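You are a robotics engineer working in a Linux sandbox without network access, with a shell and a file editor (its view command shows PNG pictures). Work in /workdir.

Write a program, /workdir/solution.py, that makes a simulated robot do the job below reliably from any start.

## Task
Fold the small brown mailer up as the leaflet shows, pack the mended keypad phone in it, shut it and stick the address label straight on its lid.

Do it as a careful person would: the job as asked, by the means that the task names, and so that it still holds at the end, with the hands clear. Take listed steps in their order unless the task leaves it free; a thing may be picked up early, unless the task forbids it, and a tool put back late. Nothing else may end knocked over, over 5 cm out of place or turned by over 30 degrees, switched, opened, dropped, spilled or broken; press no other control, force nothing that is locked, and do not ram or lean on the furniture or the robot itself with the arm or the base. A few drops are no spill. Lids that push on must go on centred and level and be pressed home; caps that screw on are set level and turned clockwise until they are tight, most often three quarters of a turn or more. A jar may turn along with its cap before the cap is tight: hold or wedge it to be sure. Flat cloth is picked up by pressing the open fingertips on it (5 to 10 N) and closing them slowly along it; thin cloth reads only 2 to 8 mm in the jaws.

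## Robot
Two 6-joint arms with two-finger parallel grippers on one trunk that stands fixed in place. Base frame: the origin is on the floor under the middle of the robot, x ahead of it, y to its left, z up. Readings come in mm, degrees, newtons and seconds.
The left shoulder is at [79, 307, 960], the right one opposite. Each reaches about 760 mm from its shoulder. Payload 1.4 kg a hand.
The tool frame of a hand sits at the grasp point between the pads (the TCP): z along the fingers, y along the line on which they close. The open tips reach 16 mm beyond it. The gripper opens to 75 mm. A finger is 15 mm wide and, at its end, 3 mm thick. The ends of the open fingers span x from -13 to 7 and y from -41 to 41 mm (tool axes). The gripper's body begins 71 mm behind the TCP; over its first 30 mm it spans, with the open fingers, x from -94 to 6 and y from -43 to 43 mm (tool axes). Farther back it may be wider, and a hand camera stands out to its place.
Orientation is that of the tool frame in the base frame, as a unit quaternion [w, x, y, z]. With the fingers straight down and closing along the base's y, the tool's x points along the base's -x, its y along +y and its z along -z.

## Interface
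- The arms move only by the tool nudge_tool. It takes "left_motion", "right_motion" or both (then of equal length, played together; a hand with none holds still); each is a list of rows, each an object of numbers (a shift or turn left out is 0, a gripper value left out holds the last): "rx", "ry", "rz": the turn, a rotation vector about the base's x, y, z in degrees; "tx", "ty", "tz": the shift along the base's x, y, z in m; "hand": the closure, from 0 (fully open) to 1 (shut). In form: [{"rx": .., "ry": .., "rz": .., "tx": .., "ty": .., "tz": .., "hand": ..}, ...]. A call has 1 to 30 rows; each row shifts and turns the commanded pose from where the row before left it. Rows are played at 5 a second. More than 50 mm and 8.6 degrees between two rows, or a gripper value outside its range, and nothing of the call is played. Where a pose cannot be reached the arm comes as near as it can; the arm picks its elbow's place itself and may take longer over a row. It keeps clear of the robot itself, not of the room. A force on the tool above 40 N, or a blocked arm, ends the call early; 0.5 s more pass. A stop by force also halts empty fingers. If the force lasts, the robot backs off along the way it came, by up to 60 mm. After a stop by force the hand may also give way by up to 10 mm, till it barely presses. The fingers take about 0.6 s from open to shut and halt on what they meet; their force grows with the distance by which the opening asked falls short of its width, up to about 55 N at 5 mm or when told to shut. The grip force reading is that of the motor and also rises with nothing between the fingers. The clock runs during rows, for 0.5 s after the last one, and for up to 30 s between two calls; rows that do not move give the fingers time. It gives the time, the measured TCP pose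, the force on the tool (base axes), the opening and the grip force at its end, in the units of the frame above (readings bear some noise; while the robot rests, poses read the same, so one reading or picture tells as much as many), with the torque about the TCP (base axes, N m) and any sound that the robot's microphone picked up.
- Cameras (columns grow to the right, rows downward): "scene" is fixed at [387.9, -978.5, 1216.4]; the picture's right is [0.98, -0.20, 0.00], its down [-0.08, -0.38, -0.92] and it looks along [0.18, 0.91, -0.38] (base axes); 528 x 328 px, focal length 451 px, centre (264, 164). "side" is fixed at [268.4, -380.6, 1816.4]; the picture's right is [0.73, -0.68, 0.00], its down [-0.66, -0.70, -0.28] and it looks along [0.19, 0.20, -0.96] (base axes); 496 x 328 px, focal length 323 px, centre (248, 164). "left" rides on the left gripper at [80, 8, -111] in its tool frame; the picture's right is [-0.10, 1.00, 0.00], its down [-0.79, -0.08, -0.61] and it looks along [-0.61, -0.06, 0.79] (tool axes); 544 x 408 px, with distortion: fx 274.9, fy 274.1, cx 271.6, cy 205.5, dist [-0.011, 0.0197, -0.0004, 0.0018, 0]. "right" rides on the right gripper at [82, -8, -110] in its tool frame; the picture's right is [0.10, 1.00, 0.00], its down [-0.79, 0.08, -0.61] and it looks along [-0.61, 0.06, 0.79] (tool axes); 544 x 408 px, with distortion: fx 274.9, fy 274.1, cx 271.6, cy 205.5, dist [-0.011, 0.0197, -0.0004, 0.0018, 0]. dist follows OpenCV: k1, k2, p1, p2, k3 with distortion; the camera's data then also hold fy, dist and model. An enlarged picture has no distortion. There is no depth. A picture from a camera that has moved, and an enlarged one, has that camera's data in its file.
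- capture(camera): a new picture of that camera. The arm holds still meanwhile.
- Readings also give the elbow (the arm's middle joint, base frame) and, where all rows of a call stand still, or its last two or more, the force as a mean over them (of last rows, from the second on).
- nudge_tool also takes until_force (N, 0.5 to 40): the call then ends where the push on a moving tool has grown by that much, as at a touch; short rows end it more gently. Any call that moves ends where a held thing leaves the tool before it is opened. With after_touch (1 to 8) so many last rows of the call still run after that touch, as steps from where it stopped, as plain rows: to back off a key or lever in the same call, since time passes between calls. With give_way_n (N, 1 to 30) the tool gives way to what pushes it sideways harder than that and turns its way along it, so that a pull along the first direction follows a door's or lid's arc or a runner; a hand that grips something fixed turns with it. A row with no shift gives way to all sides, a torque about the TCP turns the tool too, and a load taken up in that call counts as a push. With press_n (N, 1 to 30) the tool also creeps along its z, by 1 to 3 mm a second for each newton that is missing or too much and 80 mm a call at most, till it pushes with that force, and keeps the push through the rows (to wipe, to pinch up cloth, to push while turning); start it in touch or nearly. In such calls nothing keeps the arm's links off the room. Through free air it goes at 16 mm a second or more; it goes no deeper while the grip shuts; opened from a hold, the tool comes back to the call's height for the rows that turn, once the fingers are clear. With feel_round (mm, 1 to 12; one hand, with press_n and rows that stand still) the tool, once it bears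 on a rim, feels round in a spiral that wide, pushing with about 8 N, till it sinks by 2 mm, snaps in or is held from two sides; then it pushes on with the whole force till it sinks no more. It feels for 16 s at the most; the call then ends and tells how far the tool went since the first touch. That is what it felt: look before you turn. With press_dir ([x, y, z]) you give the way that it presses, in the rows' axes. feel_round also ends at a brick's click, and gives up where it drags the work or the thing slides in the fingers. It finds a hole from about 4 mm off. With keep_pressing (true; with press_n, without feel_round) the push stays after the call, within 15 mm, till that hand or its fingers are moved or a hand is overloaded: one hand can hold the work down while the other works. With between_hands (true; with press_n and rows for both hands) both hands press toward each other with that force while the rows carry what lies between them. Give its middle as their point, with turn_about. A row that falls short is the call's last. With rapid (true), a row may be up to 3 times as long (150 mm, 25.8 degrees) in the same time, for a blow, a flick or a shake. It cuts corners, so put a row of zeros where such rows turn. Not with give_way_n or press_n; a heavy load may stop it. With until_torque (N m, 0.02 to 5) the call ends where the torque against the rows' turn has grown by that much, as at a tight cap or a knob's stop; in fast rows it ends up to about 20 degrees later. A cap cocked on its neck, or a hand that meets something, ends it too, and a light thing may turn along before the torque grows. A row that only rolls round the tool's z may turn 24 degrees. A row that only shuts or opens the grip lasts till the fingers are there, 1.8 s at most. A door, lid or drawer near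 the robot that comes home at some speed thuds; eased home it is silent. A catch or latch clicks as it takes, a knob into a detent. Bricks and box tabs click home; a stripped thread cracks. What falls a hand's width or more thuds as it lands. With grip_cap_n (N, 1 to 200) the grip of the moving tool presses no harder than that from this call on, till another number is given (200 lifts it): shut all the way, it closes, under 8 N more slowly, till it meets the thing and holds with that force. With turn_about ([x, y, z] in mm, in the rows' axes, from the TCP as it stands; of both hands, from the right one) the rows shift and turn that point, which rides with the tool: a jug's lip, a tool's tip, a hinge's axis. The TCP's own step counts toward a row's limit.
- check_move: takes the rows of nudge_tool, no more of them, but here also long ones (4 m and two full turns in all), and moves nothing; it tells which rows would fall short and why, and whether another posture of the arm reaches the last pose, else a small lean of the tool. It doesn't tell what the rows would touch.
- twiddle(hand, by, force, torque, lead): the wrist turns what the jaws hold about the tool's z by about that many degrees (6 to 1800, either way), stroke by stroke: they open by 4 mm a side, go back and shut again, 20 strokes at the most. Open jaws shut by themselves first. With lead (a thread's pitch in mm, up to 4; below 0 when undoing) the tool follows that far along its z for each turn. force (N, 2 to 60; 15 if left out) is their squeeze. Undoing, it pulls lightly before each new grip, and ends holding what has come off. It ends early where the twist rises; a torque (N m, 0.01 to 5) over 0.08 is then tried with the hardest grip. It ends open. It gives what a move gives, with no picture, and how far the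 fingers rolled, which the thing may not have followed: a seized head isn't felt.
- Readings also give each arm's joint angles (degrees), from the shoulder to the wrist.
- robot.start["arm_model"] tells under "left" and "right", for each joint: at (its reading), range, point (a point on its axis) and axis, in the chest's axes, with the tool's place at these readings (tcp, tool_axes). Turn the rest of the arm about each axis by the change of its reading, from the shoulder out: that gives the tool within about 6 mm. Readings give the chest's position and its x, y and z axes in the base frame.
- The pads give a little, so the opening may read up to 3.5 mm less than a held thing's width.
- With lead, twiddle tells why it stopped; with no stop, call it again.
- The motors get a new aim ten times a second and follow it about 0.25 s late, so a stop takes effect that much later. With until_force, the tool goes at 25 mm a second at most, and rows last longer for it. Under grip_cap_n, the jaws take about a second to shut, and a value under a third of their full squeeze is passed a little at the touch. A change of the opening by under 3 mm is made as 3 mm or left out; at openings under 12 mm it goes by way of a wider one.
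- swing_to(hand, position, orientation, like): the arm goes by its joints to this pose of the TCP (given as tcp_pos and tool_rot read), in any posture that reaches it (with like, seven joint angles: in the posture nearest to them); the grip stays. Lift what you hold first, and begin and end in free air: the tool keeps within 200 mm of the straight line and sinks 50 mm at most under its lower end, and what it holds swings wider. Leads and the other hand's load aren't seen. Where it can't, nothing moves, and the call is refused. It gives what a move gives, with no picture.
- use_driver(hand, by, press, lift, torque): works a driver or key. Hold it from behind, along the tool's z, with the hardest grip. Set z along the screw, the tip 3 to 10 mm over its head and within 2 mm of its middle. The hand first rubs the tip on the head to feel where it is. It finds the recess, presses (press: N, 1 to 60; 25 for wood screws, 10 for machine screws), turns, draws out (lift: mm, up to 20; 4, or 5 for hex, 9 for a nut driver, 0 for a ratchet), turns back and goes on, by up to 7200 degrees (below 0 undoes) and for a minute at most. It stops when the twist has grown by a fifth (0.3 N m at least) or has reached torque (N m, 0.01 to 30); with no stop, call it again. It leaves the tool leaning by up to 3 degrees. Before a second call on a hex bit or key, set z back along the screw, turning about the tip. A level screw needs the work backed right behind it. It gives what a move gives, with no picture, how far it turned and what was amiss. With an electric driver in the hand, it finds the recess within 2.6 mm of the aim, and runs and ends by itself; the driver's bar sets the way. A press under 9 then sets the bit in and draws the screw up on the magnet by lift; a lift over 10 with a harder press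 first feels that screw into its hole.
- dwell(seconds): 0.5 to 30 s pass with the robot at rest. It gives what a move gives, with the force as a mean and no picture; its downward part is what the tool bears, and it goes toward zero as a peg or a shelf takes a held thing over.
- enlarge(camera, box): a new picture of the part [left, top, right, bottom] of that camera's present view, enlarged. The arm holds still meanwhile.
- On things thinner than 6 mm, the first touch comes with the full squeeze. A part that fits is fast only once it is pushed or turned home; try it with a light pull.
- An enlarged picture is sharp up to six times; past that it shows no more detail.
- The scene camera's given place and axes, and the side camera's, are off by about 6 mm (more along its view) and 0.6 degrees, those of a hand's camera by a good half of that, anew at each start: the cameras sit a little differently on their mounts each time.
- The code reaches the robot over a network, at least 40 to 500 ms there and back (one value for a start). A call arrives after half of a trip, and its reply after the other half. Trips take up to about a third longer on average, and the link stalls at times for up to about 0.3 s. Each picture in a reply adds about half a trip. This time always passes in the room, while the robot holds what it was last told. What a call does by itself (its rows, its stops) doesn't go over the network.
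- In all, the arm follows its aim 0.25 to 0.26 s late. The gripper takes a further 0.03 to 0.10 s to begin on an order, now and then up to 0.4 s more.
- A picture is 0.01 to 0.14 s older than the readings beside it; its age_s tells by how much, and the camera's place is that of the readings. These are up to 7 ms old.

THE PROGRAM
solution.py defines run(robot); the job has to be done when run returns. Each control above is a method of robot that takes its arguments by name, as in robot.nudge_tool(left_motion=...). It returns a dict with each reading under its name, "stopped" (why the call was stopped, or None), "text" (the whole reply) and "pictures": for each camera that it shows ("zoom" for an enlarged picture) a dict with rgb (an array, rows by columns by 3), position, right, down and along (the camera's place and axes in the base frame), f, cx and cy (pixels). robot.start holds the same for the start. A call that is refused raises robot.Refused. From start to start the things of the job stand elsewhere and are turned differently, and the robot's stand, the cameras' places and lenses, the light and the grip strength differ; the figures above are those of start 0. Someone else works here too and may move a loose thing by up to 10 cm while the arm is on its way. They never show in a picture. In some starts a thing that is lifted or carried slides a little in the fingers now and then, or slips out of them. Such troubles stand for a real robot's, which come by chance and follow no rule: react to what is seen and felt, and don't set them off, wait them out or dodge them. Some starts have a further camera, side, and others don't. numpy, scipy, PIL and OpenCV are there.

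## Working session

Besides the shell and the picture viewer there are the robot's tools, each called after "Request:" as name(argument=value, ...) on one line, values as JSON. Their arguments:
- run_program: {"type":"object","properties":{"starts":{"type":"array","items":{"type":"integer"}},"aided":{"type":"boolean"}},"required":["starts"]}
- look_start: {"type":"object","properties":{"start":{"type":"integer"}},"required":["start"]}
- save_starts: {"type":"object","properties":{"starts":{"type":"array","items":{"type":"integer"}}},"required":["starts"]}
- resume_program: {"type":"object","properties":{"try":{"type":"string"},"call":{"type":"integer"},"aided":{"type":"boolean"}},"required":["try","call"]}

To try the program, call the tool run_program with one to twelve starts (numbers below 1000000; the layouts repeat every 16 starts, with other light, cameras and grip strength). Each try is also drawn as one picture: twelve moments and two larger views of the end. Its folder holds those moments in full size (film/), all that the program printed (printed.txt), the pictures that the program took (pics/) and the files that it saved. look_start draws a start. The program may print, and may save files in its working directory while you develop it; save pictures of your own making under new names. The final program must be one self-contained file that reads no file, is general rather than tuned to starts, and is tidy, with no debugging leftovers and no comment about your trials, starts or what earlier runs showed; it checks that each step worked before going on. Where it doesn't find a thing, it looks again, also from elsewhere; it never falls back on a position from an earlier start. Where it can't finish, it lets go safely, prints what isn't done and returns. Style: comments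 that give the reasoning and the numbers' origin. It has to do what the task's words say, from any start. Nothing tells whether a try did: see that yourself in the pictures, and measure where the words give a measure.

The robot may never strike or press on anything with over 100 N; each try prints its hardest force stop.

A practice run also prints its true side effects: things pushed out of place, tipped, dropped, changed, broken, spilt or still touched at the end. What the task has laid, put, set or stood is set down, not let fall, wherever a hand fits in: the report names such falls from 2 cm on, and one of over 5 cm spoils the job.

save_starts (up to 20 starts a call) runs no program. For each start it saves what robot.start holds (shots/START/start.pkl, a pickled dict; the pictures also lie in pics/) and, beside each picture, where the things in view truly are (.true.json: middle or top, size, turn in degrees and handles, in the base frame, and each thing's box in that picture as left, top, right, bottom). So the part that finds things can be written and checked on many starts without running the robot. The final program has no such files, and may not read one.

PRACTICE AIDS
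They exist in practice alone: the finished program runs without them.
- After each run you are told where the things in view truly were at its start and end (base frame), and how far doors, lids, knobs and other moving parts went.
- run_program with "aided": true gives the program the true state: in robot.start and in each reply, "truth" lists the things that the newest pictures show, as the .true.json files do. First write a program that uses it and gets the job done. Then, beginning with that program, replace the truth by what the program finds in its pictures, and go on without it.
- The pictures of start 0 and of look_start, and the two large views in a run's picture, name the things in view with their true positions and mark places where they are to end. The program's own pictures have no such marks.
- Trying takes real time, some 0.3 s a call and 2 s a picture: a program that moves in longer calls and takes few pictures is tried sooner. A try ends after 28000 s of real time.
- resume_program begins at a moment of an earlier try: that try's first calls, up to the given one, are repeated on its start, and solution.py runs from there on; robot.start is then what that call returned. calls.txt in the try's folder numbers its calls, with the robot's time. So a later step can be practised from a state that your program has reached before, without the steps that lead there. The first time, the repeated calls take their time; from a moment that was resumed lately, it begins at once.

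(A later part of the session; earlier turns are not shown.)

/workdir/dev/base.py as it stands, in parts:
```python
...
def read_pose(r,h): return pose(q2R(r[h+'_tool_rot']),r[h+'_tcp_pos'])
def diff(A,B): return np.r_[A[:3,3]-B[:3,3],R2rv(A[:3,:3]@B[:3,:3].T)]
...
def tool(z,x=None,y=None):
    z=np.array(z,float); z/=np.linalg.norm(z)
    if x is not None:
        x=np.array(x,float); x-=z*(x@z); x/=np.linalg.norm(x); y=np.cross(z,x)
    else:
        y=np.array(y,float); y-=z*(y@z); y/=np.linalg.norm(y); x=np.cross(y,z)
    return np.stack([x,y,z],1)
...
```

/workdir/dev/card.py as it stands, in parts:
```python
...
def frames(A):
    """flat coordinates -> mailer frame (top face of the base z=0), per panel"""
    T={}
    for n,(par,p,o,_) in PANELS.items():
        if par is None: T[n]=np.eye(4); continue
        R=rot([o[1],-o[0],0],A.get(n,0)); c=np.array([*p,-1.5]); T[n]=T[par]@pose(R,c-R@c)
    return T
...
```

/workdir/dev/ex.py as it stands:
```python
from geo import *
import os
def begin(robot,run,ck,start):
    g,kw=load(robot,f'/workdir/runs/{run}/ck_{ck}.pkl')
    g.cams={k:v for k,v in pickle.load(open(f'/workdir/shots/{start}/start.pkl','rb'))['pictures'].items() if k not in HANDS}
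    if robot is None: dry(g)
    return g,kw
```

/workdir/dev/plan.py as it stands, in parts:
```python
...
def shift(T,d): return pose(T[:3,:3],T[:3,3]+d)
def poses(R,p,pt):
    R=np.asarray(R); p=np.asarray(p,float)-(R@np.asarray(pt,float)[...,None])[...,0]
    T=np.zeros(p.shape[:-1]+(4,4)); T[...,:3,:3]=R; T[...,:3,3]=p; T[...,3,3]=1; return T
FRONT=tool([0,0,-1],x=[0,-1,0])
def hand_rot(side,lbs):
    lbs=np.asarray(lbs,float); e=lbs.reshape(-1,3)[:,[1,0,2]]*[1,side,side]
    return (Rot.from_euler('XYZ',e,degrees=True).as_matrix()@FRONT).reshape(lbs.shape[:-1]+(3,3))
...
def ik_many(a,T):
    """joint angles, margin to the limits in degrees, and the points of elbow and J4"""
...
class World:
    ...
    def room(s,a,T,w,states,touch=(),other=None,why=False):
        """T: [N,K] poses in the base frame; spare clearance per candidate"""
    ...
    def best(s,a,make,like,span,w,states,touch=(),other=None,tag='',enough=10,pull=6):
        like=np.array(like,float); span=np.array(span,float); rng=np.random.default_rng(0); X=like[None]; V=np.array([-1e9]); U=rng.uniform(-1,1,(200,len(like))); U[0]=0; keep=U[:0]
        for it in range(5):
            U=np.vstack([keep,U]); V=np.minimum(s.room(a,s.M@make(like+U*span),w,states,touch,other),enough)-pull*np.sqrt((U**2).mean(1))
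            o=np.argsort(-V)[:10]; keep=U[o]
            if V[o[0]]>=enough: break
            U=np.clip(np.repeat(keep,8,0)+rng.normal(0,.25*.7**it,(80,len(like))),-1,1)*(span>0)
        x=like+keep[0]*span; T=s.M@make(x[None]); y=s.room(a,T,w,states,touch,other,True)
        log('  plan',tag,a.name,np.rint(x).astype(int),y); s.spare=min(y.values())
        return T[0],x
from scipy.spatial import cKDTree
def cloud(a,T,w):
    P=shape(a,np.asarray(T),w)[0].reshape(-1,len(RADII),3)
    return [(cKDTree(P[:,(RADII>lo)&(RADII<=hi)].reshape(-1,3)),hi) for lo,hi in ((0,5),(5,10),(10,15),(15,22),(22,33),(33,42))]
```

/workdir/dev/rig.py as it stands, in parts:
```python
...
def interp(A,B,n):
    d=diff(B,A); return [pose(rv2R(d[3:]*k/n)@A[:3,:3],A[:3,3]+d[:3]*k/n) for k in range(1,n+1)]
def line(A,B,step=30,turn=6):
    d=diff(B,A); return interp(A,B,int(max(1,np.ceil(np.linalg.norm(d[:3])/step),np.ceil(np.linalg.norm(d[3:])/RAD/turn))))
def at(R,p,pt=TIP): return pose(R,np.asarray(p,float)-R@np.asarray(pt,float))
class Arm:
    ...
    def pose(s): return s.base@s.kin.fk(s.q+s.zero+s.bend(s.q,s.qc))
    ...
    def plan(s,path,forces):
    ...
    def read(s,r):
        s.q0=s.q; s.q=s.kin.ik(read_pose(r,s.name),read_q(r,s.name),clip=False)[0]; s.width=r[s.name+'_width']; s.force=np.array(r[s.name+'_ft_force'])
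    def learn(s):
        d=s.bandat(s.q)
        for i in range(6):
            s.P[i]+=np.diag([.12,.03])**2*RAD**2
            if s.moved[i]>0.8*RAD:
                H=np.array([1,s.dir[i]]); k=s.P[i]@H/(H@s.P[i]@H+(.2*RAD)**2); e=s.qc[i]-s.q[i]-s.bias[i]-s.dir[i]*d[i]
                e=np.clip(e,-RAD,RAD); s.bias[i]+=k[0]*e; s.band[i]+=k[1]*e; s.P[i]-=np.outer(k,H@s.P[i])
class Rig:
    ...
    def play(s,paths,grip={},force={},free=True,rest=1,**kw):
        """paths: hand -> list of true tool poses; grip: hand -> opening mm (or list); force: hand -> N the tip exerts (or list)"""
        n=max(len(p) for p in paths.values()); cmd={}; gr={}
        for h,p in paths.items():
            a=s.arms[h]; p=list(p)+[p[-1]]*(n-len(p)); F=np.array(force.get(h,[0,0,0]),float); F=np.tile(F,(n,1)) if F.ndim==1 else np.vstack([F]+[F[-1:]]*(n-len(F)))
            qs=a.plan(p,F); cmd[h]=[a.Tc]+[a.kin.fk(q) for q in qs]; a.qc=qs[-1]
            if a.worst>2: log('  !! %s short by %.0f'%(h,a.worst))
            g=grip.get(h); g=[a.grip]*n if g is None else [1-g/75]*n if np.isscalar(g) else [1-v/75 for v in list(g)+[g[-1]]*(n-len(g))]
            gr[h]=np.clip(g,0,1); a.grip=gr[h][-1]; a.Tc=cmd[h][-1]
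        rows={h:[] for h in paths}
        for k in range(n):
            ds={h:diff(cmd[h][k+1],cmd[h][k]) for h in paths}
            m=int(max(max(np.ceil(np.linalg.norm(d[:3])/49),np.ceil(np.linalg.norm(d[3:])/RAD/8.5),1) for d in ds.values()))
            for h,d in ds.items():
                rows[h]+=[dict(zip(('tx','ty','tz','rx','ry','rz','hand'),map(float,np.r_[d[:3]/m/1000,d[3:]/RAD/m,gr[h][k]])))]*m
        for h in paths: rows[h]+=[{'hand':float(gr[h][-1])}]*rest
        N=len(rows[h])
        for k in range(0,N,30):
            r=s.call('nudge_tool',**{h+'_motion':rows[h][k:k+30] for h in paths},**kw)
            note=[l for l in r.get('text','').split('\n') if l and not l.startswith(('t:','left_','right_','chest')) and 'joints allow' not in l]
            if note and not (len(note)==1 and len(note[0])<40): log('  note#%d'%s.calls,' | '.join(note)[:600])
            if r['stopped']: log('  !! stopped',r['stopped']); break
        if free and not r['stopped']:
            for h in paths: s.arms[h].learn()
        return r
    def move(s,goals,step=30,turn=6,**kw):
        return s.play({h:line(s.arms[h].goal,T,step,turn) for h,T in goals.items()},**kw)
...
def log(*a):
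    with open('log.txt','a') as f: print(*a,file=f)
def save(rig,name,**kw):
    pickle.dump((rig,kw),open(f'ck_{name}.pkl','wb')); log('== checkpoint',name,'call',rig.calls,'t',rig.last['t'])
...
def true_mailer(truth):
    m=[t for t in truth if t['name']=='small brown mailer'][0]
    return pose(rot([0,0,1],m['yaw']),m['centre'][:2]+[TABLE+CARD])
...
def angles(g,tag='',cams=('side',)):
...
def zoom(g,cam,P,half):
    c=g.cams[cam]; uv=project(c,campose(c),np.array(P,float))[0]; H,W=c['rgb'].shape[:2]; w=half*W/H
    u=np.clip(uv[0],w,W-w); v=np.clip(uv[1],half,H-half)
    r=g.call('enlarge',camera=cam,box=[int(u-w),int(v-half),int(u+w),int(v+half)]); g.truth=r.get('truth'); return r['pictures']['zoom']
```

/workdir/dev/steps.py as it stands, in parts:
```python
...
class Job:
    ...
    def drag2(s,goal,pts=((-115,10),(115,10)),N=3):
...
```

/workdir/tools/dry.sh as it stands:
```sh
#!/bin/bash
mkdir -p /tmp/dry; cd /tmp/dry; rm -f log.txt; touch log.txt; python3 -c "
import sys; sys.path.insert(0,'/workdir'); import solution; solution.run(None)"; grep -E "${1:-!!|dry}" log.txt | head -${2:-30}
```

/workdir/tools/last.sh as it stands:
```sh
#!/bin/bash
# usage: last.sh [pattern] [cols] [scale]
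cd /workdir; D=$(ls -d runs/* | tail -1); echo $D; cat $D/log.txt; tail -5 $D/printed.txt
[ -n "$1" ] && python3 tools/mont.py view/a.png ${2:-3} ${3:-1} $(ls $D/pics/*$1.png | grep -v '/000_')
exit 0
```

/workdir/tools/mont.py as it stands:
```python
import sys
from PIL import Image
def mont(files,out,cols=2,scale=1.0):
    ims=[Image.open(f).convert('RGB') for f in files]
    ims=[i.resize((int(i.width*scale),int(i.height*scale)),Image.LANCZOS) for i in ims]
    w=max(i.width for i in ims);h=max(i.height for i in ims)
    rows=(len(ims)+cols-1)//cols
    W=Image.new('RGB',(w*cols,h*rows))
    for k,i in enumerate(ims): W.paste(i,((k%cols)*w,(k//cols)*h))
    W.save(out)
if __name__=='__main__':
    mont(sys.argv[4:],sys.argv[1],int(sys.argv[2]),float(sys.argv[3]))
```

```bash
cd /workdir && cat > dev/job.py <<'E'
from plan import *
SPIN=lambda v:(v+150)%360-150
class Job(World):
    def __init__(s,g,M,A=None,boxes=None):
        World.__init__(s,M); s.g=g; s.A=dict(A or {}); s.boxes.update(boxes or {}); s.dry=g.robot is None
    def ck(s,name):
        if not s.dry: save(s.g,name,M=s.M,A=s.A,boxes=s.boxes)
    def look(s,tag='',P=(0,0,20),half=0,cams=('side',),guess={}):
        g=s.g
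        if s.dry: s.A.update(guess); return
        if half: zoom(g,'scene',app(s.M,P),half)
        A=angles(g,tag,cams); s.A.update(guess); s.A.update({k:v for k,v in A.items()})
        try: s.M=true_mailer(g.mtruth)
        except Exception: pass
    def tip(s,h,pt=TIP): return app(inv(s.M)@s.g.arms[h].pose(),pt)
    def mate(s,a): return s.g.arms[HANDS[a.name=='left']]
    def travel(s,a,T,w=None,**kw):
        w0=75*(1-a.grip); w=w0 if w is None else w; o=s.mate(a); other=cloud(o,[o.goal],75*(1-o.grip)); B=rot(Z,-90)
        def vec(T):
            e=Rot.from_matrix(B.T@T[:3,:3]@FRONT.T).as_euler('XYZ',degrees=True)[[1,0,2]]*[a.side*-1,1,-a.side]; e[2]=SPIN(e[2]); return np.r_[app(T,TIP),e]
        u,v=vec(a.goal),vec(T); routes=[]
        for top in (0,800,850,900,960):
            for out in (0,80,160):
                for near in (0,90):
                    p,q=u.copy(),v.copy(); p[2]=max(p[2],top); q[2]=max(q[2],top); m=(p+q)/2+[-near,a.side*out,0,0,0,0]; routes.append([u,p,m,q,v])
        routes=np.array(routes); t=np.linspace(0,1,5)[1:,None]
        X=(routes[:,:-1,None]*(1-t)+routes[:,1:,None]*t).reshape(len(routes),-1,6)
        build=lambda X:poses(B@hand_rot(-a.side,X[...,3:]),X[...,:3],TIP)
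        ws=np.r_[[w0]*4,np.linspace(w0,w,8),[w]*4]
        V=s.room(a,build(X),ws,[s.A]*16,other=other); L=np.linalg.norm(np.diff(routes[...,:3],axis=1),axis=-1).sum(1)
        k=np.argmax(np.minimum(V,8)-L/100)
        if V[k]<0: log('  !! travel',a.name,s.room(a,build(X[k:k+1]),ws,[s.A]*16,other=other,why=True))
        path=[]; gr=[]; W=[w0,w0,(w+w0)/2,w,w]
        for i,(p,q) in enumerate(zip(routes[k],routes[k][1:])):
            n=int(np.ceil(max(np.linalg.norm((q-p)[:3])/35,np.abs(q-p)[3:].sum()/8)))
            if n: path+=list(build(np.linspace(p,q,n+1)[1:])); gr+=list(np.linspace(W[i],W[i+1],n+1)[1:])
        if path: s.g.play({a.name:path},grip={a.name:gr[:-1]+[w]},**kw)
    def run(s,a,Ts,step=8,turn=5,w=None,force=None,**kw):
        T=a.goal; path=[]; gr=[]; w0=75*(1-a.grip); w=np.broadcast_to(w0 if w is None else w,len(Ts)); F=[]
        for k,T1 in enumerate(Ts):
            seg=line(T,T1,step,turn); path+=seg; gr+=list(np.linspace(w0,w[k],len(seg)+1)[1:]); T=T1; w0=w[k]
        return s.g.play({a.name:path},grip={a.name:gr},force={} if force is None else {a.name:force},**{'free':False,**kw})
    def park(s,a):
        s.travel(a,poses(rot(Z,-90)@hand_rot(-a.side,[10,0,20]),[340,s.M[1,3]+a.side*290,930],TIP))
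    def arm(s,side): return s.g.arms[HANDS[side>0]]
    def plan_hold(s,a,like,span,states,other):
        def make(x):
            R=hand_rot(-a.side,x[:,2:]); p=np.c_[x[:,0]*-a.side,x[:,1],0*x[:,0]]; return poses(R,p,TIP)[:,None]
        T,x=s.best(a,make,like,span,0,states,other=other,tag='hold'); return T
    def hold(s,a,T,N=12):
        up=lambda d:shift(T,Z*d*.5-T[:3,2]*d*.5)
        s.travel(a,up(60),0,grip_cap_n=20,rest=0); s.run(a,[shift(T,Z*8)],step=15,rest=0,free=True)
        s.run(a,[shift(T,Z)],step=4,force=[0,0,-N]); log('  hold',s.tip(a.name),a.force)
    def unhold(s,a):
        T=a.goal; s.run(a,[shift(T,Z*10),shift(T,Z*35-T[:3,2]*35)],step=15,rest=0)
    def plan_push(s,a,keys,like,span,out,touch,tag):
        """keys: (point, angles, share of the way, opening)"""
        P=np.array([k[0] for k in keys],float); t=np.array([k[2] for k in keys],float)[:,None]; w=np.array([k[3] for k in keys],float); states=[{**s.A,**k[1]} for k in keys]
        sg=np.sign(hand_rot(-a.side,like[:3])[:,1]@out); F=TIP+w[:,None]*[0,sg/2,0]
        make=lambda x:poses(hand_rot(-a.side,x[:,None,:3]*(1-t)+x[:,None,3:]*t),np.broadcast_to(P,(len(x),)+P.shape),F)
        T,x=s.best(a,make,like,span,w,states,touch,tag=tag); return T,w,F,states
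    def spot(s,name,x,y,off,A): return app(frames({**s.A,**A})[name],[x,y,-3-off])
    def report(s,a,T,F): log('  at',s.tip(a.name,F),'want',app(inv(s.M)@T,F),a.force)
    def pinch(s,a,edge,out,lean=0,flip=1,squeeze=15,press=24,tilt=-25):
        g=s.g; h=a.name; out=np.array([*out,0.]); E=s.M@pose(np.stack([np.cross(-out,Z),-out,Z],1),[*edge,0])
        def RR(t): return rot([1,0,0],t)@rot([0,1,0],lean)@tool([0,0,-1],x=[flip,0,0])
        sg=np.sign(RR(0)[1,1]); inner=lambda w:np.array([0,sg*w/2,16]); tip=lambda pt:app(inv(E)@a.pose(),pt)
        def show(tag):
            w=a.width; log(' ',tag,'inner',tip(inner(w)),'outer',tip(inner(-w)),'w',w,a.force)
        F=lambda n,share=1,w=70:{h:[0,0,-n,*inner(w*share)]}
        log('  pinch room',s.room(a,np.array([[E@at(RR(t),[0,70,0],inner(75)) for t in (2.5,tilt)]]),75,[s.A]*2,why=True))
        s.travel(a,E@at(RR(2.5),[0,70,60],inner(75)),75,grip_cap_n=200,rest=0)
        g.move({h:E@at(RR(2.5),[0,70,8],inner(75))},step=12)
        g.move({h:E@at(RR(2.5),[0,70,0],inner(75))},step=4,free=False,force=F(6,.2))
        g.play({h:[a.goal]*3},grip={h:0},free=False,force=F(8,.2),grip_cap_n=6); show('closed')
        w=a.width if not s.dry else 68; p=tip(inner(w)) if not s.dry else np.array([0,66.,0]); p[2]=0
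        g.play({h:[E@at(RR(2.5),p,inner(w))]},free=False,force=F(press,.75),rest=0)
        g.move({h:E@at(RR(tilt),p,inner(w-3))},turn=4,free=False,force=F(press),grip_cap_n=squeeze); show('tilt')
        if not s.dry: w=a.width; p=tip(inner(w)); p[2]=0
        g.play({h:[E@at(RR(tilt),p+[0,0,z],inner(v)) for v,z in ((w,2),(w+4,8))]},grip={h:[w,min(75,w+4)]},free=False,rest=0)
        g.move({h:E@at(RR(tilt/2),p+[0,0,70],inner(75))},grip={h:75},step=20)
    def carry_phone(s,P0,P1):
        a=s.g.left; R=hand_rot(-1,[0,0,0]); 
        def grasp(P,flip): return P@pose(rot(Z,flip)@DOWN,[0,0,19])
        flip=max((0,180),key=lambda f:min(ik_many(a,grasp(P,f))[1] for P in (P0,P1))); G0,G1=grasp(P0,flip),grasp(P1,flip)
        s.travel(a,shift(G0,Z*70),75,grip_cap_n=200); s.run(a,[G0],step=12,free=True); s.run(a,[G0]*4,w=0,grip_cap_n=20); log('phone width',a.width)
        s.run(a,[shift(G0,Z*70),shift(G1,Z*70),shift(G1,Z*8)],step=20); s.run(a,[G1],step=3); s.run(a,[G1]*2,w=75); s.run(a,[shift(G1,Z*70)],step=20)
        s.boxes['phone']=(pose(P1[:3,:3],P1[:3,3]+Z*8),np.array([56,24,9]))
    def scoop_lid(s,side,top=85):
        a=s.arm(side); o=s.mate(a); wing='LR'[side>0]+'wing'; A0=s.A.get(wing,0); b=s.A.get('back',0)
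        edge=s.spot(wing,121*side,165,0,{}); X=abs(edge[0])-np.clip((edge[2]+1)/np.tan(28*RAD),6,24); log('  scoop edge',edge,X)
        keys=[([132*side,edge[1],30],{},0,75),([130*side,edge[1],0],{},0,75),([X*side,edge[1],0],{},0,75)]
        for th in np.linspace(b+10,top,6):
            A={'back':th*.9,'lid':th*.1,wing:max(A0,35)}; p=s.spot('lid',X*side,165,-min(8,th/4),A); keys.append((p,A,th/top,75))
        A={'back':top-33,'lid':0,wing:max(A0,22)}
        keys+=[(s.spot('lid',X*side,165,8,A),A,.75,75),(s.spot('lid',150*side,165,12,A),A,.75,75)]
        T,w,F,st=s.plan_push(a,keys,[62,0,0,60,55,0],[4,8,10,12,25,20],-Z,(wing,'lid'),'scoop')
        H=s.plan_hold(o,[20,0,25,25,60],[30,30,25,25,70],st,cloud(a,T,w))
        s.travel(a,T[0],75,grip_cap_n=200); s.hold(o,H,14); down=[0,0,-2,*F[0]]
        s.run(a,T[1:2],step=6,force=down); s.report(a,T[1],F[0]); s.run(a,T[2:3],step=4,force=down); s.report(a,T[2],F[0]); s.look('in',(80*side,150,20),35)
        s.run(a,T[3:5]); s.report(a,T[4],F[0]); s.look('',(0,60,70),70); s.run(a,T[5:-2]); s.report(a,T[-3],F[0]); s.look('',(0,60,70),70)
        s.run(a,T[-2:],step=14); s.look('off',(0,60,70),70,guess=A); s.unhold(o)
    def push_back(s,side,tops):
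        a=s.arm(side); o=s.mate(a); b=s.A['back']; r0=np.interp(b,[30,70],[70,42])
        def key(th,X,off): return s.spot('back',X*side,54+np.interp(th,[b,max(95,b+1)],[r0,40]),off,{'back':th})
        top=max(tops); ths=np.linspace(b,top,6)
        keys=[(key(b,150,22)+[0,0,25],{},0,0),(key(b,72,14),{},0,0)]+[(key(th,72,4),{'back':th},min(1,(th-b)/max(95-b,30)),0) for th in ths]
        A={'back':88}; keys+=[(key(88,72,14),A,1,0),(key(88,150,22)+[0,0,35],A,1,0)]
        T,w,F,st=s.plan_push(a,keys,[55,b-95,45,50,-5,45],[20,30,90,25,25,90],[0,1,0],('back','lid','LR'[side>0]+'bear'),'back')
        H=s.plan_hold(o,[40,0,35,25,60],[35,35,25,30,80],st,cloud(a,T,w))
        s.travel(a,T[0],0,grip_cap_n=20); s.hold(o,H,12); s.run(a,T[1:2],step=14)
        for top in tops:
            k=int((ths<top).sum()); last=s.M@at((inv(s.M)@T[-3])[:3,:3],key(top,72,4))
            s.run(a,list(T[2:2+k])+[last] if top==tops[0] else [last]); s.report(a,last,TIP); s.look('top %d'%top,(0,60,70),70*(top==tops[-1]))
            s.run(a,[s.M@at((inv(s.M)@T[-3])[:3,:3],key(top-42,72,8))],step=12); s.look('rest',guess=A)
        s.run(a,T[-1:],step=14); s.unhold(o)
    def edge_path(s,name,x,y,A,d,tilt,out):
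        """tip point such that the pad meets the panel's edge d from the tip"""
        return s.spot(name,x,y,0,A)-d*(np.array(out)*np.sin(tilt*RAD)+Z*np.cos(tilt*RAD))
    def push_front(s,side,tops):
        a=s.arm(side); o=s.mate(a); b=s.A['front']; X=35*side; out=np.array([0,-1.,0]); tilt=float(np.interp(b,[15,70],[36,10]))
        e=s.spot('front',X,-102,0,{}); d=min((e[2]+1)/np.cos(tilt*RAD),14); p0=s.edge_path('front',X,-102,{},d,tilt,out); top=max(tops); ths=np.linspace(b,top,7)
        def key(th):
            t=np.clip((th-b)/max(100-b,10),0,1); f=tilt*(1-t); A={'front':th}; dd=np.interp(th,[30,70],[d,max(d,10)])
            p=s.edge_path('front',X,-102,A,dd,f,out) if th<90-f else s.spot('front',X,-102+dd,0,A)
            return p,A,t,np.interp(th,[40,95],[75,36])
        w0=key(b)[3]; keys=[(p0+out*(d*.6+8)+Z*35,{},0,w0),(p0+out*(d*.6+8),{},0,w0)]+[key(th) for th in ths]
        A={'front':88}; keys+=[(key(88)[0]+out*10,A,1,36),(key(88)[0]+out*10+Z*35,A,1,36)]
        T,w,F,st=s.plan_push(a,keys,[10,tilt,90,15,0,90],[15,0,0,20,5,0],out,('front',),'front')
        H=s.plan_hold(o,[45,5,40,5,30],[30,30,20,25,80],st,cloud(a,T,w))
        s.travel(a,T[0],w0,grip_cap_n=200); s.hold(o,H,14); down=[0,0,-2*(p0[2]<1),*F[0]]
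        s.run(a,T[1:2],step=6,force=down); s.run(a,T[2:3],step=4,force=down); s.report(a,T[2],F[2]); s.look('in',(0,-80,20),40)
        s.run(a,T[3:5],w=w[3:5],step=5); s.report(a,T[4],F[4]); s.look('',(0,-80,20),40); R=(inv(s.M)@T[-3])[:3,:3]
        for top in tops:
            k=int((ths<top).sum()); last=s.M@at(R,key(top)[0],F[-1]); first=top==tops[0]
            s.run(a,list(T[5:2+k])+[last] if first else [last],w=list(w[5:2+k])+[36] if first else 36,step=5); s.report(a,last,F[-1]); s.look('top %d'%top,(0,-60,20),40*(top==tops[-1]))
            s.run(a,[s.M@at(R,key(top-42)[0]+out*6,F[-1])],step=12); s.look('rest',guess=A)
        s.run(a,T[-1:],step=14); s.unhold(o)
E
cat > solution.py <<'E'
import sys; sys.path.insert(0,'/workdir/dev')
from job import *
def run(robot):
    g,kw=begin(robot,'019_start10','canon',10); j=Job(g,kw['M'],boxes={'feeder':(pose(rot(Z,-97),[562,-256,777]),np.array([60,59,38]))})
    j.carry_phone(pose(rot(Z,-43),[525,246,740]),pose(rot(Z,0),[480,300,740]))
    j.pinch(g.left,(-121,165),(-1,0),25,1); j.look('wing',guess={'Lwing':19}); j.ck('wing')
    j.scoop_lid(-1); j.ck('scoop')
    j.push_back(-1,[110,120,128]); j.ck('back')
    j.park(g.left); j.pinch(g.right,(35,-102),(0,-1),0,1); j.look('fp',guess={'front':9}); j.ck('fp')
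    j.push_front(1,[110,120,128]); j.ck('front')
E
tools/dry.sh 'plan|!!|room'
```

```text
  pinch room {'reach': 7, 'table': 18, 'phone': 99}
  plan scoop left [59  2  1 61 52  1] {'table': 6, 'reach': 7, 'Lwing': 34}
  plan hold right [20  0 25 25 60] {'table': 19, 'other': 37, 'lid': 38}Traceback (most recent call last):
  File "<string>", line 2, in <module>
    import sys; sys.path.insert(0,'/workdir'); import solution; solution.run(None)
                                                                ~~~~~~~~~~~~^^^^^^
  File "/workdir/solution.py", line 7, in run
    j.scoop_lid(-1); j.ck('scoop')
    ~~~~~~~~~~~^^^^
  File "/workdir/dev/job.py", line 99, in scoop_lid
    s.travel(a,T[0],75,grip_cap_n=200); s.hold(o,H,14); down=[0,0,-2,*F[0]]
                                        ~~~~~~^^^^^^^^
  File "/workdir/dev/job.py", line 52, in hold
    s.travel(a,up(60),0,grip_cap_n=20,rest=0); s.run(a,[shift(T,Z*8)],step=15,rest=0,free=True)
               ~~^^^^
  File "/workdir/dev/job.py", line 51, in <lambda>
    up=lambda d:shift(T,Z*d*.5-T[:3,2]*d*.5)
                        ~~~~~~^~~~~~~~~~~~~
ValueError: operands could not be broadcast together with shapes (3,) (1,4) 
```

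```bash
cd /workdir && sed -i "s/other=other,tag='hold'); return T$/other=other,tag='hold'); return T[0]/" dev/job.py && time tools/dry.sh 'plan|!!|room'
```

```text
  pinch room {'reach': 7, 'table': 18, 'phone': 99}
  plan scoop left [59  2  1 61 52  1] {'table': 6, 'reach': 7, 'Lwing': 34}
  plan hold right [20  0 25 25 60] {'table': 19, 'other': 37, 'lid': 38}
  plan back left [ 72 -16   3  54 -18  88] {'Lwing': -3, 'table': -3, 'reach': -2}
  plan hold right [ 49 -22  35  42  88] {'table': 10, 'Rwing': 11, 'lid': 12}
  !! travel left {'reach': -2, 'phone': 1, 'table': 16}
  pinch room {'tuck': -45, 'lid': -37, 'Lwing': -14}
  plan front right [11 36 90 22  4 90] {'tuck': 10, 'trunk': 12, 'table': 16}
  plan hold left [75 18 42 23 90] {'front': 8, 'Lfear': 8, 'table': 11}
real	0m4.060s
user	0m4.107s
sys	0m0.116s
```

```bash
cd /workdir && cat > solution.py <<'E'
import sys; sys.path.insert(0,'/workdir/dev')
from job import *
def run(robot):
    g,kw=begin(robot,'019_start10','canon',10); j=Job(g,kw['M'],boxes={'feeder':(pose(rot(Z,-97),[562,-256,777]),np.array([60,59,38]))})
    j.carry_phone(pose(rot(Z,-43),[525,246,740]),pose(rot(Z,0),[450,305,740])); j.park(g.left)
    j.pinch(g.right,(35,-102),(0,-1),0,1); j.look('fp',guess={'front':9}); j.ck('fp')
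    j.push_front(1,[110,120,128]); j.ck('front'); j.park(g.right)
    j.pinch(g.left,(-121,165),(-1,0),25,1); j.look('wing',guess={'Lwing':19}); j.ck('wing')
    j.scoop_lid(-1); j.ck('scoop')
    j.push_back(-1,[110,120,128]); j.ck('back')
E
sed -i 's/r0=np.interp(b,\[30,70\],\[70,42\])/r0=np.interp(b,[30,80],[95,45])/' dev/job.py; tools/dry.sh 'plan|!!|room'
```

```text
  pinch room {'reach': 11, 'table': 22, 'trunk': 76}
  plan front right [10 36 90 15  0 90] {'trunk': 12, 'front': 16, 'table': 16}
  plan hold left [45  5 40  5 30] {'front': 12, 'other': 13, 'table': 16}
  pinch room {'reach': 7, 'table': 18, 'Lfear': 20}
  plan scoop left [59  2  1 61 52  1] {'table': 6, 'reach': 7, 'Lwing': 34}
  plan hold right [20  0 25 25 60] {'Rfear': 10, 'front': 10, 'table': 19}
  plan back left [ 66 -16 -25  61  -7  53] {'Lwing': -3, 'table': -2, 'reach': 0}
  plan hold right [ 37 -17  16  41  80] {'front': -8, 'tuck': -4, 'lid': 0}
  !! travel left {'reach': 0, 'table': 17, 'phone': 18}
```

Request:
resume_program(try="019_start10", call=43, aided=true)

```text
start 10: the program ran to its end; ended at 206 s after 92 calls; force stops 1, the hardest at 40 N; side effects: post phone is still touched; picture: runs/021_start10/film.png
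truly, at the start (base frame, mm): small brown mailer middle [401.0, 29.0, 741.0], turned -82.0 degrees; mended keypad phone middle [525.0, 246.0, 748.0], turned -43.0 degrees; small brown mailer inside top [405.0, 29.0, 743.0], turned -82.0 degrees; address label middle [524.0, -251.0, 815.0], turned -97.0 degrees; small brown mailer left inner wall middle [376.0, 199.0, 741.0], turned to 0.0 degrees (shut 90.0, open 0.0); small brown mailer left wall top middle [380.0, 172.0, 741.0], turned to 0.0 degrees (shut 90.0, open 0.0); label feeder middle [562.0, -256.0, 777.0], turned -97.0 degrees; small brown mailer left front ear middle [309.0, 130.0, 741.0], turned to -0.0 degrees (shut 90.0, open 0.0); small brown mailer left outer wall middle [384.0, 145.0, 741.0], turned to 0.0 degrees (shut 90.0, open 0.0); small brown mailer right inner wall middle [425.0, -141.0, 741.0], turned to 0.0 degrees (shut 90.0, open 0.0); small brown mailer right front ear middle [341.0, -94.0, 741.0], turned to -0.0 degrees (shut 90.0, open 0.0); small brown mailer right wall top middle [421.0, -115.0, 741.0], turned to 0.0 degrees (shut 90.0, open 0.0); small brown mailer left back ear middle [461.0, 151.0, 741.0], turned to 0.0 degrees (shut 90.0, open 0.0)
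truly, at the end (base frame, mm): small brown mailer middle [391.0, 21.0, 742.0], turned -88.0 degrees; mended keypad phone middle [393.0, 264.0, 748.0], turned -14.0 degrees; small brown mailer inside top [395.0, 21.0, 743.0], turned -88.0 degrees; address label middle [524.0, -251.0, 815.0], turned -97.0 degrees; small brown mailer left back ear middle [464.0, 136.0, 742.0], turned to 0.1 degrees (shut 90.0, open 0.0); small brown mailer left lid wing middle [544.0, 124.0, 750.0], turned to 18.0 degrees (shut 90.0, open 0.0); small brown mailer right front ear middle [318.0, -95.0, 742.0], turned to 0.0 degrees (shut 90.0, open 0.0); small brown mailer right outer wall middle [395.0, -97.0, 742.0], turned to 0.1 degrees (shut 90.0, open 0.0); small brown mailer back wall middle [469.0, 23.0, 742.0], turned to 1.5 degrees (shut 90.0, open 0.0); small brown mailer left outer wall middle [387.0, 138.0, 742.0], turned to 0.0 degrees (shut 90.0, open 0.0); small brown mailer front wall middle [313.0, 18.0, 742.0], turned to 0.0 degrees (shut 90.0, open 0.0); small brown mailer lid middle [545.0, 26.0, 744.0], turned to 0.3 degrees (shut 90.0, open 0.0); small brown mailer left wall top middle [386.0, 166.0, 742.0], turned to 0.1 degrees (shut 90.0, open 0.0); small brown mailer right wall top middle [396.0, -124.0, 742.0], turned to 0.0 degrees (shut 90.0, open 0.0); small brown mailer left inner wall middle [386.0, 192.0, 742.0], turned to 0.0 degrees (shut 90.0, open 0.0); small brown mailer right inner wall middle [396.0, -151.0, 742.0], turned to -0.0 degrees (shut 90.0, open 0.0)
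truly, parts that move: small brown mailer left inner wall turns from 90 (shut) to 0 (open) degrees: 0 at the start, 0 to 0 on the way, 0 at the end; small brown mailer left wall top turns from 90 (shut) to 0 (open) degrees: 0 at the start, 0 to 0.1 on the way, 0.1 at the end; small brown mailer left front ear turns from 90 (shut) to 0 (open) degrees: -0 at the start, -0 to -0 on the way, 0 at the end; small brown mailer left outer wall turns from 90 (shut) to 0 (open) degrees: 0 at the start, 0 to 0 on the way, 0 at the end; small brown mailer right inner wall turns from 90 (shut) to 0 (open) degrees: 0 at the start, 0 to 0 on the way, -0 at the end; small brown mailer right front ear turns from 90 (shut) to 0 (open) degrees: -0 at the start, -0 to -0 on the way, 0 at the end; small brown mailer right wall top turns from 90 (shut) to 0 (open) degrees: 0 at the start, 0 to 0.1 on the way, 0 at the end; small brown mailer left back ear turns from 90 (shut) to 0 (open) degrees: 0 at the start, 0 to 0.1 on the way, 0.1 at the end
```

```bash
cd /workdir && tools/last.sh zoom 4 0.75
```

```text
runs/021_start10
phone width 47.7
  pinch room {'reach': 11, 'table': 22, 'trunk': 76}
  note#54 stops so far: 1, the hardest at 40 N | stopped in row 3 (right hand): the force on the tool passed its limit at 40 N (the readings are from after the stop); the commanded pose is now the measured one
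  !! stopped stopped in row 3 (right hand): the force on the tool passed its limit at 40 N (the readings are from after the stop); the commanded pose is now the measured one
  closed inner [-2.9 60.9  2.2] outer [-2.4  4.  -0.6] w 56.9 [-3.4 -3.3  0.6]
  tilt inner [-3.8 49.7 -0.8] outer [-3.2 34.   5.9] w 17.1 [-5.7 -5.  14.6]
   [fp #60] ([389.0, 20.0, 742.0], -88.0, 0)  | seen 12
== checkpoint fp call 60 t 95.8
  plan front right [10 36 90 15  0 90] {'front': 16, 'table': 16, 'trunk': 18}
  plan hold left [45  5 40  5 30] {'front': 12, 'other': 13, 'table': 16}
  hold [-50.8  10.3   0.8] [-0.1  2.3 19.1]
  at [  33.9 -101.5    9.1] want [  35.  -103.5   -1. ] [-2.1 -4.2  2.5]
   [in #68] ([389.0, 20.0, 741.0], -88.0, 0)  | seen 12
  at [ 30.  -84.   42.5] want [ 35.  -89.8  28.5] [-3.1 -3.6  0.8]
   [ #71] ([389.0, 20.0, 741.0], -88.0, 0)  | seen 12
  at [ 29.2 -39.1  49.5] want [ 35.  -42.4  34.7] [-5.7 -3.6  0. ]
   [top 110 #73] ([389.0, 20.0, 741.0], -88.0, 0)  | seen 12
   [rest #75] ([389.0, 20.0, 741.0], -88.0, 0)  | seen 12
  at [ 29.7 -32.4  47. ] want [ 35.  -36.3  32.2] [-5.5 -5.1  0.8]
   [top 120 #77] ([389.0, 20.0, 741.0], -88.0, 0)  | seen 12
   [rest #79] ([389.0, 20.0, 741.0], -88.0, 0)  | seen 12
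  at [ 28.8 -27.7  44.1] want [ 35.  -31.8  29.4] [-5.8 -4.   0.7]
   [top 128 #82] ([389.0, 19.0, 741.0], -88.0, 0)  | seen 12
   [rest #84] ([389.0, 19.0, 741.0], -88.0, 0)  | seen 12
== checkpoint front call 86 t 126.7
  pinch room {'reach': 4, 'table': 18, 'phone': 99}
  closed inner [ 2.3 62.8  1.3] outer [ 2.6 -1.9 -1.2] w 64.7 [-5.5  1.5 12.2]
  tilt inner [ 5.1 55.1 -2.8] outer [ 4.9  9.5 19.7] w 50.8 [ 2.4 -1.9 23.8]
   [wing #96] ([389.0, 20.0, 742.0], -88.0, 0) Lwing=18 | seen 12
== checkpoint wing call 96 t 144.3
  scoop edge [-119.6  165.     9.1] 100.5122274571542
  plan scoop left [61  2  0 59 58  1] {'table': 6, 'reach': 6, 'Lwing': 33}
  plan hold right [20  0 25 25 60] {'table': 19, 'other': 32, 'lid': 38}
  hold [ 33.4 -12.    0.6] [-0.8  0.7 16.1]
  at [-129.9  169.6   -0.7] want [-130.  165.   -0.] [0.4 1.4 2.8]
  at [-109.7  172.7    0.3] want [-100.5  165.    -0. ] [8.6 3.7 0.1]
   [in #104] ([389.0, 20.0, 741.0], -88.0, 0) Lwing=18 | seen 12
  at [-105.2  152.2   40.7] want [-100.5  153.4   47.8] [ 8.3  1.2 -4.3]
   [ #107] ([389.0, 20.0, 741.0], -88.0, 0) Lwing=32 back=11 lid=6 | seen 12
  at [-102.9   59.2  106.8] want [-100.5   64.2  108.5] [ 4.2  0.7 -2.4]
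   [ #110] ([389.0, 20.0, 741.0], -88.0, 0) back=1 | seen 12
   [off #113] ([389.0, 20.0, 741.0], -88.0, 0) Lwing=18 back=1 | seen 12
== checkpoint scoop call 114 t 171.9
  plan back left [ 75 -64 101  65   2 -20] {'table': -79, 'reach': -79, 'Lwing': -10}
  plan hold right [ 49 -22  35  42  88] {'table': 10, 'Rwing': 11, 'lid': 12}
  !! travel left {'reach': -79, 'table': -62, 'phone': -34}
  !! left short by 167
  hold [ 58.7 -33.8  -0.8] [-5.6 -2.2 15.4]
  !! left short by 156
  !! left short by 181
  note#121 left hand out of reach, approached as far as the arm can: row 14 (row 14: the arm can't take that pose from this posture; short by 10.0 mm and 2.0 degrees) | stops so far: 1, the hardest at 40 N
  at [-75.4 114.8  20.6] want [-72.   45.5  38. ] [ 3.6  3.6 20.9]
   [top 110 #122] ([391.0, 21.0, 741.0], -88.0, 0) Lwing=18 back=1 | seen 12
  !! left short by 183
   [rest #124] ([391.0, 21.0, 741.0], -88.0, 0) Lwing=18 back=1 | seen 12
  !! left short by 182
  at [-75.2 112.7  23. ] want [-72.   38.8  35.9] [ 2.2  2.8 21.6]
   [top 120 #126] ([391.0, 21.0, 741.0], -88.0, 0) Lwing=18 back=1 | seen 12
  !! left short by 182
   [rest #128] ([391.0, 21.0, 741.0], -88.0, 0) Lwing=18 back=1 | seen 12
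  !! left short by 181
  at [-75.4 112.   22.4] want [-72.   33.7  33.4] [ 6.1  3.8 21.3]
   [top 128 #131] ([391.0, 21.0, 741.0], -88.0, 0) Lwing=18 back=1 | seen 12
  !! left short by 181
   [rest #133] ([391.0, 21.0, 741.0], -88.0, 0) Lwing=18 back=1 | seen 12
  !! left short by 176
  note#134 left hand out of reach, approached as far as the arm can: row 5 (row 5: joint 4 at its end (1 is at the shoulder); short by 13.0 mm and 3.0 degrees) | the left forearm leant on something, up to 16 N | stops so far: 1, the hardest at 40 N
  note#135 the left forearm leant on something, up to 14 N | stops so far: 1, the hardest at 40 N
== checkpoint back call 135 t 205.5
```

View /workdir/view/a.png

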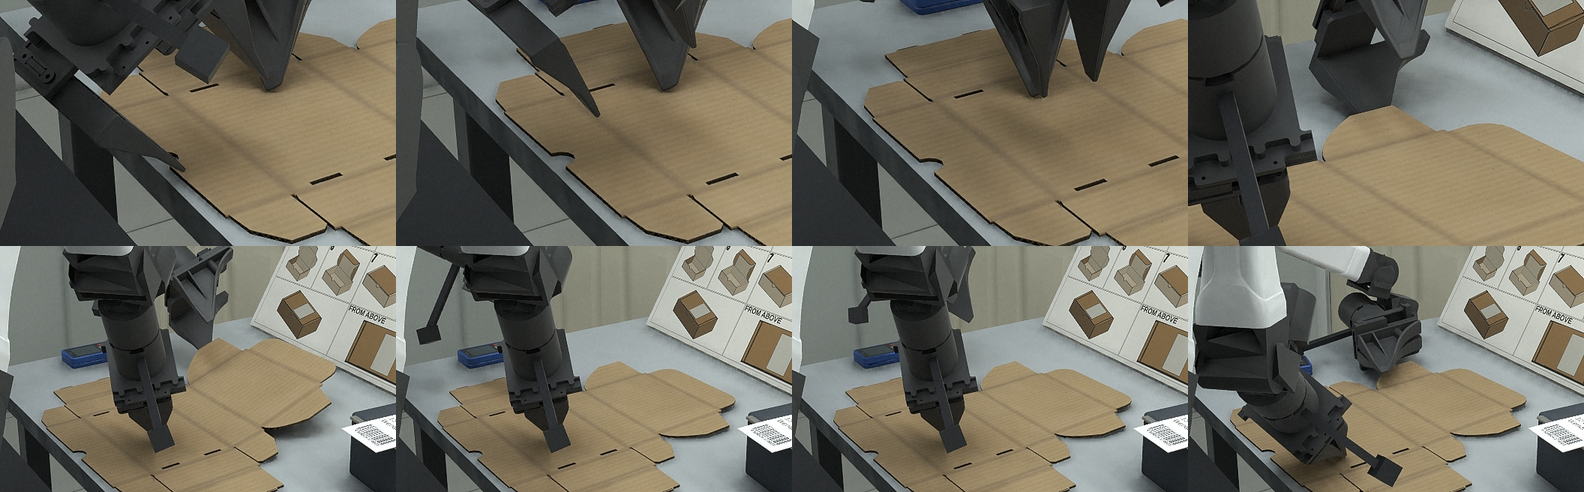

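```bash
cd /workdir && python3 - <<'E'
s=open('dev/rig.py').read()
s=s.replace("""            if r['stopped']: log('  !! stopped',r['stopped']); break
""","""            if r['stopped']:
                for h in paths: s.arms[h].resync(r)
                break
""")
s=s.replace("""    def learn(s):""","""    def resync(s,r):
        s.Tc=read_pose(r,s.name); s.qc=s.q.copy(); s.qg=s.q.copy(); s.goal=s.pose(); s.dir=np.zeros(6)
    def learn(s):""")
open('dev/rig.py','w').write(s)
s=open('dev/job.py').read()
s=s.replace("""        log('  plan',tag""","""        log('  plan',tag""")
s=s.replace("""    def scoop_lid(""","""    def drag2(s,goal,pts=((-115,10),(115,10)),N=4):
        g=s.g; M0=s.M; Rw={h:rot(Z,-90)@hand_rot(-g.arms[h].side,[15,0,20]) for h in HANDS}; p=dict(zip(HANDS,pts))
        W=lambda m,z:{h:at(Rw[h],app(m,[*p[h],z])) for h in HANDS}
        for h in HANDS: s.travel(g.arms[h],W(M0,50)[h],0,grip_cap_n=20,rest=0)
        g.move(W(M0,8),step=15,rest=0); g.move(W(M0,0),step=4,free=False,force={h:[0,0,-N] for h in HANDS})
        n=int(max(2,max(np.linalg.norm(W(goal,0)[h][:3,3]-W(M0,0)[h][:3,3]) for h in HANDS)/8)); t0={h:g.arms[h].tip() for h in HANDS}
        ms=[M0]+interp(M0,goal,n); F={}
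        for h in HANDS:
            d=np.diff([app(m,[*p[h],0]) for m in ms],axis=0); F[h]=d/np.linalg.norm(d,axis=1)[:,None]*0.7*N+[0,0,-N]
        g.play({h:[W(m,0)[h] for m in ms[1:]] for h in HANDS},free=False,force=F)
        for h in HANDS: log('  drag',h,g.arms[h].tip()-t0[h],'want',app(goal,[*p[h],0])-app(M0,[*p[h],0]),g.arms[h].force)
        s.M=goal
        g.move({h:shift(g.arms[h].pose(),[0,0,10]) for h in HANDS},free=False,rest=0); g.move(W(goal,60),free=False)
    def scoop_lid(""")
s=s.replace("def pinch(s,a,edge,out,lean=0,flip=1,squeeze=15,press=24,tilt=-25):","def pinch(s,a,edge,out,lean=0,flip=1,squeeze=15,press=24,tilt=-25,gap=5,see=None):")
s=s.replace("[0,70,60],inner(75)","[0,75-gap,60],inner(75)").replace("[0,70,8],inner(75))},step=12)","[0,75-gap,8],inner(75))},step=12); show('above')").replace("at(RR(2.5),[0,70,0],inner(75))},step=4","at(RR(2.5),[0,75-gap,0],inner(75))},step=4")
s=s.replace("""show('tilt')
""","""show('tilt')
        if see: s.look('pinched',(*edge,10),see)
""")
open('dev/job.py','w').write(s)
s=open('dev/plan.py').read()
s=s.replace("s.spare=min(y.values())\n","s.spare=min(y.values())\n        assert s.spare>-15\n")
open('dev/plan.py','w').write(s)
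E
cat > solution.py <<'E'
import sys; sys.path.insert(0,'/workdir/dev')
from job import *
def run(robot):
    g,kw=begin(robot,'019_start10','canon',10); j=Job(g,kw['M'],boxes={'feeder':(pose(rot(Z,-97),[562,-256,777]),np.array([60,59,38]))})
    j.carry_phone(pose(rot(Z,-43),[525,246,740]),pose(rot(Z,0),[450,310,740]))
    j.drag2(pose(rot(Z,-90),[405,25,743])); j.park(g.left); j.park(g.right); j.look('dragged'); j.ck('canon')
    j.pinch(g.right,(35,-102),(0,-1),0,1,tilt=-30,see=30); j.park(g.right); j.look('fp',guess={'front':9}); j.ck('fp')
    j.pinch(g.left,(-99,100),(0,1),0,1,tilt=-38,gap=3,see=30); j.park(g.left); j.look('vp',(0,100,10),70,guess={'back':12}); j.ck('vp')
E
tools/dry.sh 'plan|!!|room'
```

```text
  pinch room {'reach': -16, 'table': 20, 'trunk': 99}
  !! right short by 22
  !! right short by 22
  pinch room {'table': 17, 'reach': 33, 'front': 47}
```

Request:
resume_program(try="019_start10", call=43, aided=true)

```text
start 10: the program ran to its end; ended at 133 s after 42 calls; force stops 1, the hardest at 52 N; side effects: none; picture: runs/022_start10/film.png
truly, at the start (base frame, mm): small brown mailer middle [401.0, 29.0, 741.0], turned -82.0 degrees; mended keypad phone middle [525.0, 246.0, 748.0], turned -43.0 degrees; small brown mailer inside top [405.0, 29.0, 743.0], turned -82.0 degrees; address label middle [524.0, -251.0, 815.0], turned -97.0 degrees; small brown mailer left inner wall middle [376.0, 199.0, 741.0], turned to 0.0 degrees (shut 90.0, open 0.0); small brown mailer left wall top middle [380.0, 172.0, 741.0], turned to 0.0 degrees (shut 90.0, open 0.0); label feeder middle [562.0, -256.0, 777.0], turned -97.0 degrees; small brown mailer left front ear middle [309.0, 130.0, 741.0], turned to -0.0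 degrees (shut 90.0, open 0.0); small brown mailer left outer wall middle [384.0, 145.0, 741.0], turned to 0.0 degrees (shut 90.0, open 0.0); small brown mailer right inner wall middle [425.0, -141.0, 741.0], turned to 0.0 degrees (shut 90.0, open 0.0); small brown mailer right front ear middle [341.0, -94.0, 741.0], turned to -0.0 degrees (shut 90.0, open 0.0); small brown mailer right wall top middle [421.0, -115.0, 741.0], turned to 0.0 degrees (shut 90.0, open 0.0); small brown mailer left back ear middle [461.0, 151.0, 741.0], turned to 0.0 degrees (shut 90.0, open 0.0)
truly, at the end (base frame, mm): small brown mailer middle [441.0, 54.0, 742.0], turned -91.0 degrees; mended keypad phone middle [448.0, 310.0, 748.0], turned 0.0 degrees; small brown mailer inside top [445.0, 54.0, 743.0], turned -91.0 degrees; address label middle [524.0, -251.0, 815.0], turned -97.0 degrees; small brown mailer left inner wall middle [445.0, 226.0, 742.0], turned to -0.0 degrees (shut 90.0, open 0.0); small brown mailer left front ear middle [368.0, 169.0, 747.0], turned to 0.0 degrees (shut 90.0, open 0.0); small brown mailer right inner wall middle [437.0, -118.0, 742.0], turned to -0.0 degrees (shut 90.0, open 0.0); small brown mailer left wall top middle [445.0, 199.0, 742.0], turned to 0.1 degrees (shut 90.0, open 0.0); label feeder middle [562.0, -256.0, 777.0], turned -97.0 degrees; small brown mailer right wall top middle [438.0, -91.0, 742.0], turned to 0.1 degrees (shut 90.0, open 0.0); small brown mailer left outer wall middle [444.0, 172.0, 741.0], turned to -0.0 degrees (shut 90.0, open 0.0); small brown mailer right front ear middle [363.0, -57.0, 747.0], turned to 0.0 degrees (shut 90.0, open 0.0); small brown mailer right outer wall middle [439.0, -63.0, 742.0],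 turned to 0.0 degrees (shut 90.0, open 0.0); small brown mailer left back ear middle [521.0, 166.0, 742.0], turned to 0.0 degrees (shut 90.0, open 0.0); small brown mailer right back ear middle [515.0, -61.0, 742.0], turned to 0.0 degrees (shut 90.0, open 0.0); small brown mailer front wall middle [364.0, 56.0, 747.0], turned to 13.6 degrees (shut 90.0, open 0.0)
truly, parts that move: small brown mailer left inner wall turns from 90 (shut) to 0 (open) degrees: 0 at the start, 0 to 0 on the way, -0 at the end; small brown mailer left wall top turns from 90 (shut) to 0 (open) degrees: 0 at the start, 0 to 0.1 on the way, 0.1 at the end; small brown mailer left front ear turns from 90 (shut) to 0 (open) degrees: -0 at the start, -0 to -0 on the way, 0 at the end; small brown mailer left outer wall turns from 90 (shut) to 0 (open) degrees: 0 at the start, 0 to 0.2 on the way, -0 at the end; small brown mailer right inner wall turns from 90 (shut) to 0 (open) degrees: 0 at the start, 0 to 0 on the way, -0 at the end; small brown mailer right front ear turns from 90 (shut) to 0 (open) degrees: -0 at the start, -0 to -0 on the way, 0 at the end; small brown mailer right wall top turns from 90 (shut) to 0 (open) degrees: 0 at the start, 0 to 0.1 on the way, 0.1 at the end; small brown mailer left back ear turns from 90 (shut) to 0 (open) degrees: 0 at the start, 0 to 0.1 on the way, 0 at the end
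```

```bash
cd /workdir && tools/last.sh zoom 3 1
```

```text
runs/022_start10
phone width 47.7
  drag left [35.9  7.1  0.4] want [25.   6.8  0. ] [-7.8  0.5  4.4]
  drag right [31.6 11.1  0.8] want [21.   6.8  0. ] [-7.  -1.7  2.7]
   [dragged #60] ([408.0, 25.0, 742.0], -90.0, 0)  | seen 11
== checkpoint canon call 60 t 94.4
  pinch room {'reach': -19, 'table': 20, 'trunk': 99}
  above inner [-3.4 70.8  9.2] outer [-2.5 -4.1  5.2] w 75.0 [0.6 0.4 2.8]
  closed inner [-1.4 62.9  0.4] outer [-1.3  0.8 -2.3] w 62.2 [3.2 5.  4.8]
  !! right short by 33
  note#66 stops so far: 1, the hardest at 52 N | stopped in row 10 (right hand): the force on the tool passed its limit at 52 N (the readings are from after the stop); the commanded pose is now the measured one
  tilt inner [-6.2 68.6  1.3] outer [-7.2 17.2 27.2] w 57.6 [0.5 0.6 5.3]
   [pinched #68] ([415.0, 29.0, 741.0], -91.0, 0) front=13 | seen 12
  !! right short by 79
   [fp #72] ([447.0, 55.0, 742.0], -92.0, 0) front=13 | seen 11
== checkpoint fp call 72 t 112.8
  pinch room {'reach': 12, 'table': 17, 'front': 47}
  above inner [-1.2 69.   4.4] outer [-1.2 -5.8  0.6] w 74.9 [-0.9 -0.3  2.3]
  closed inner [-2.7 62.8 -1.4] outer [-2.6 -1.4 -3.9] w 64.3 [ 0.3 -0.5  6.6]
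  tilt inner [-2.8 62.1 -4.7] outer [-2.8 50.3  3.2] w 14.2 [ 1.3 -1.6 16.7]
   [pinched #80] ([448.0, 54.0, 742.0], -93.0, 0) front=13 | seen 12
   [vp #85] ([441.0, 54.0, 742.0], -91.0, 0) front=13 | seen 11
== checkpoint vp call 85 t 132.9
```

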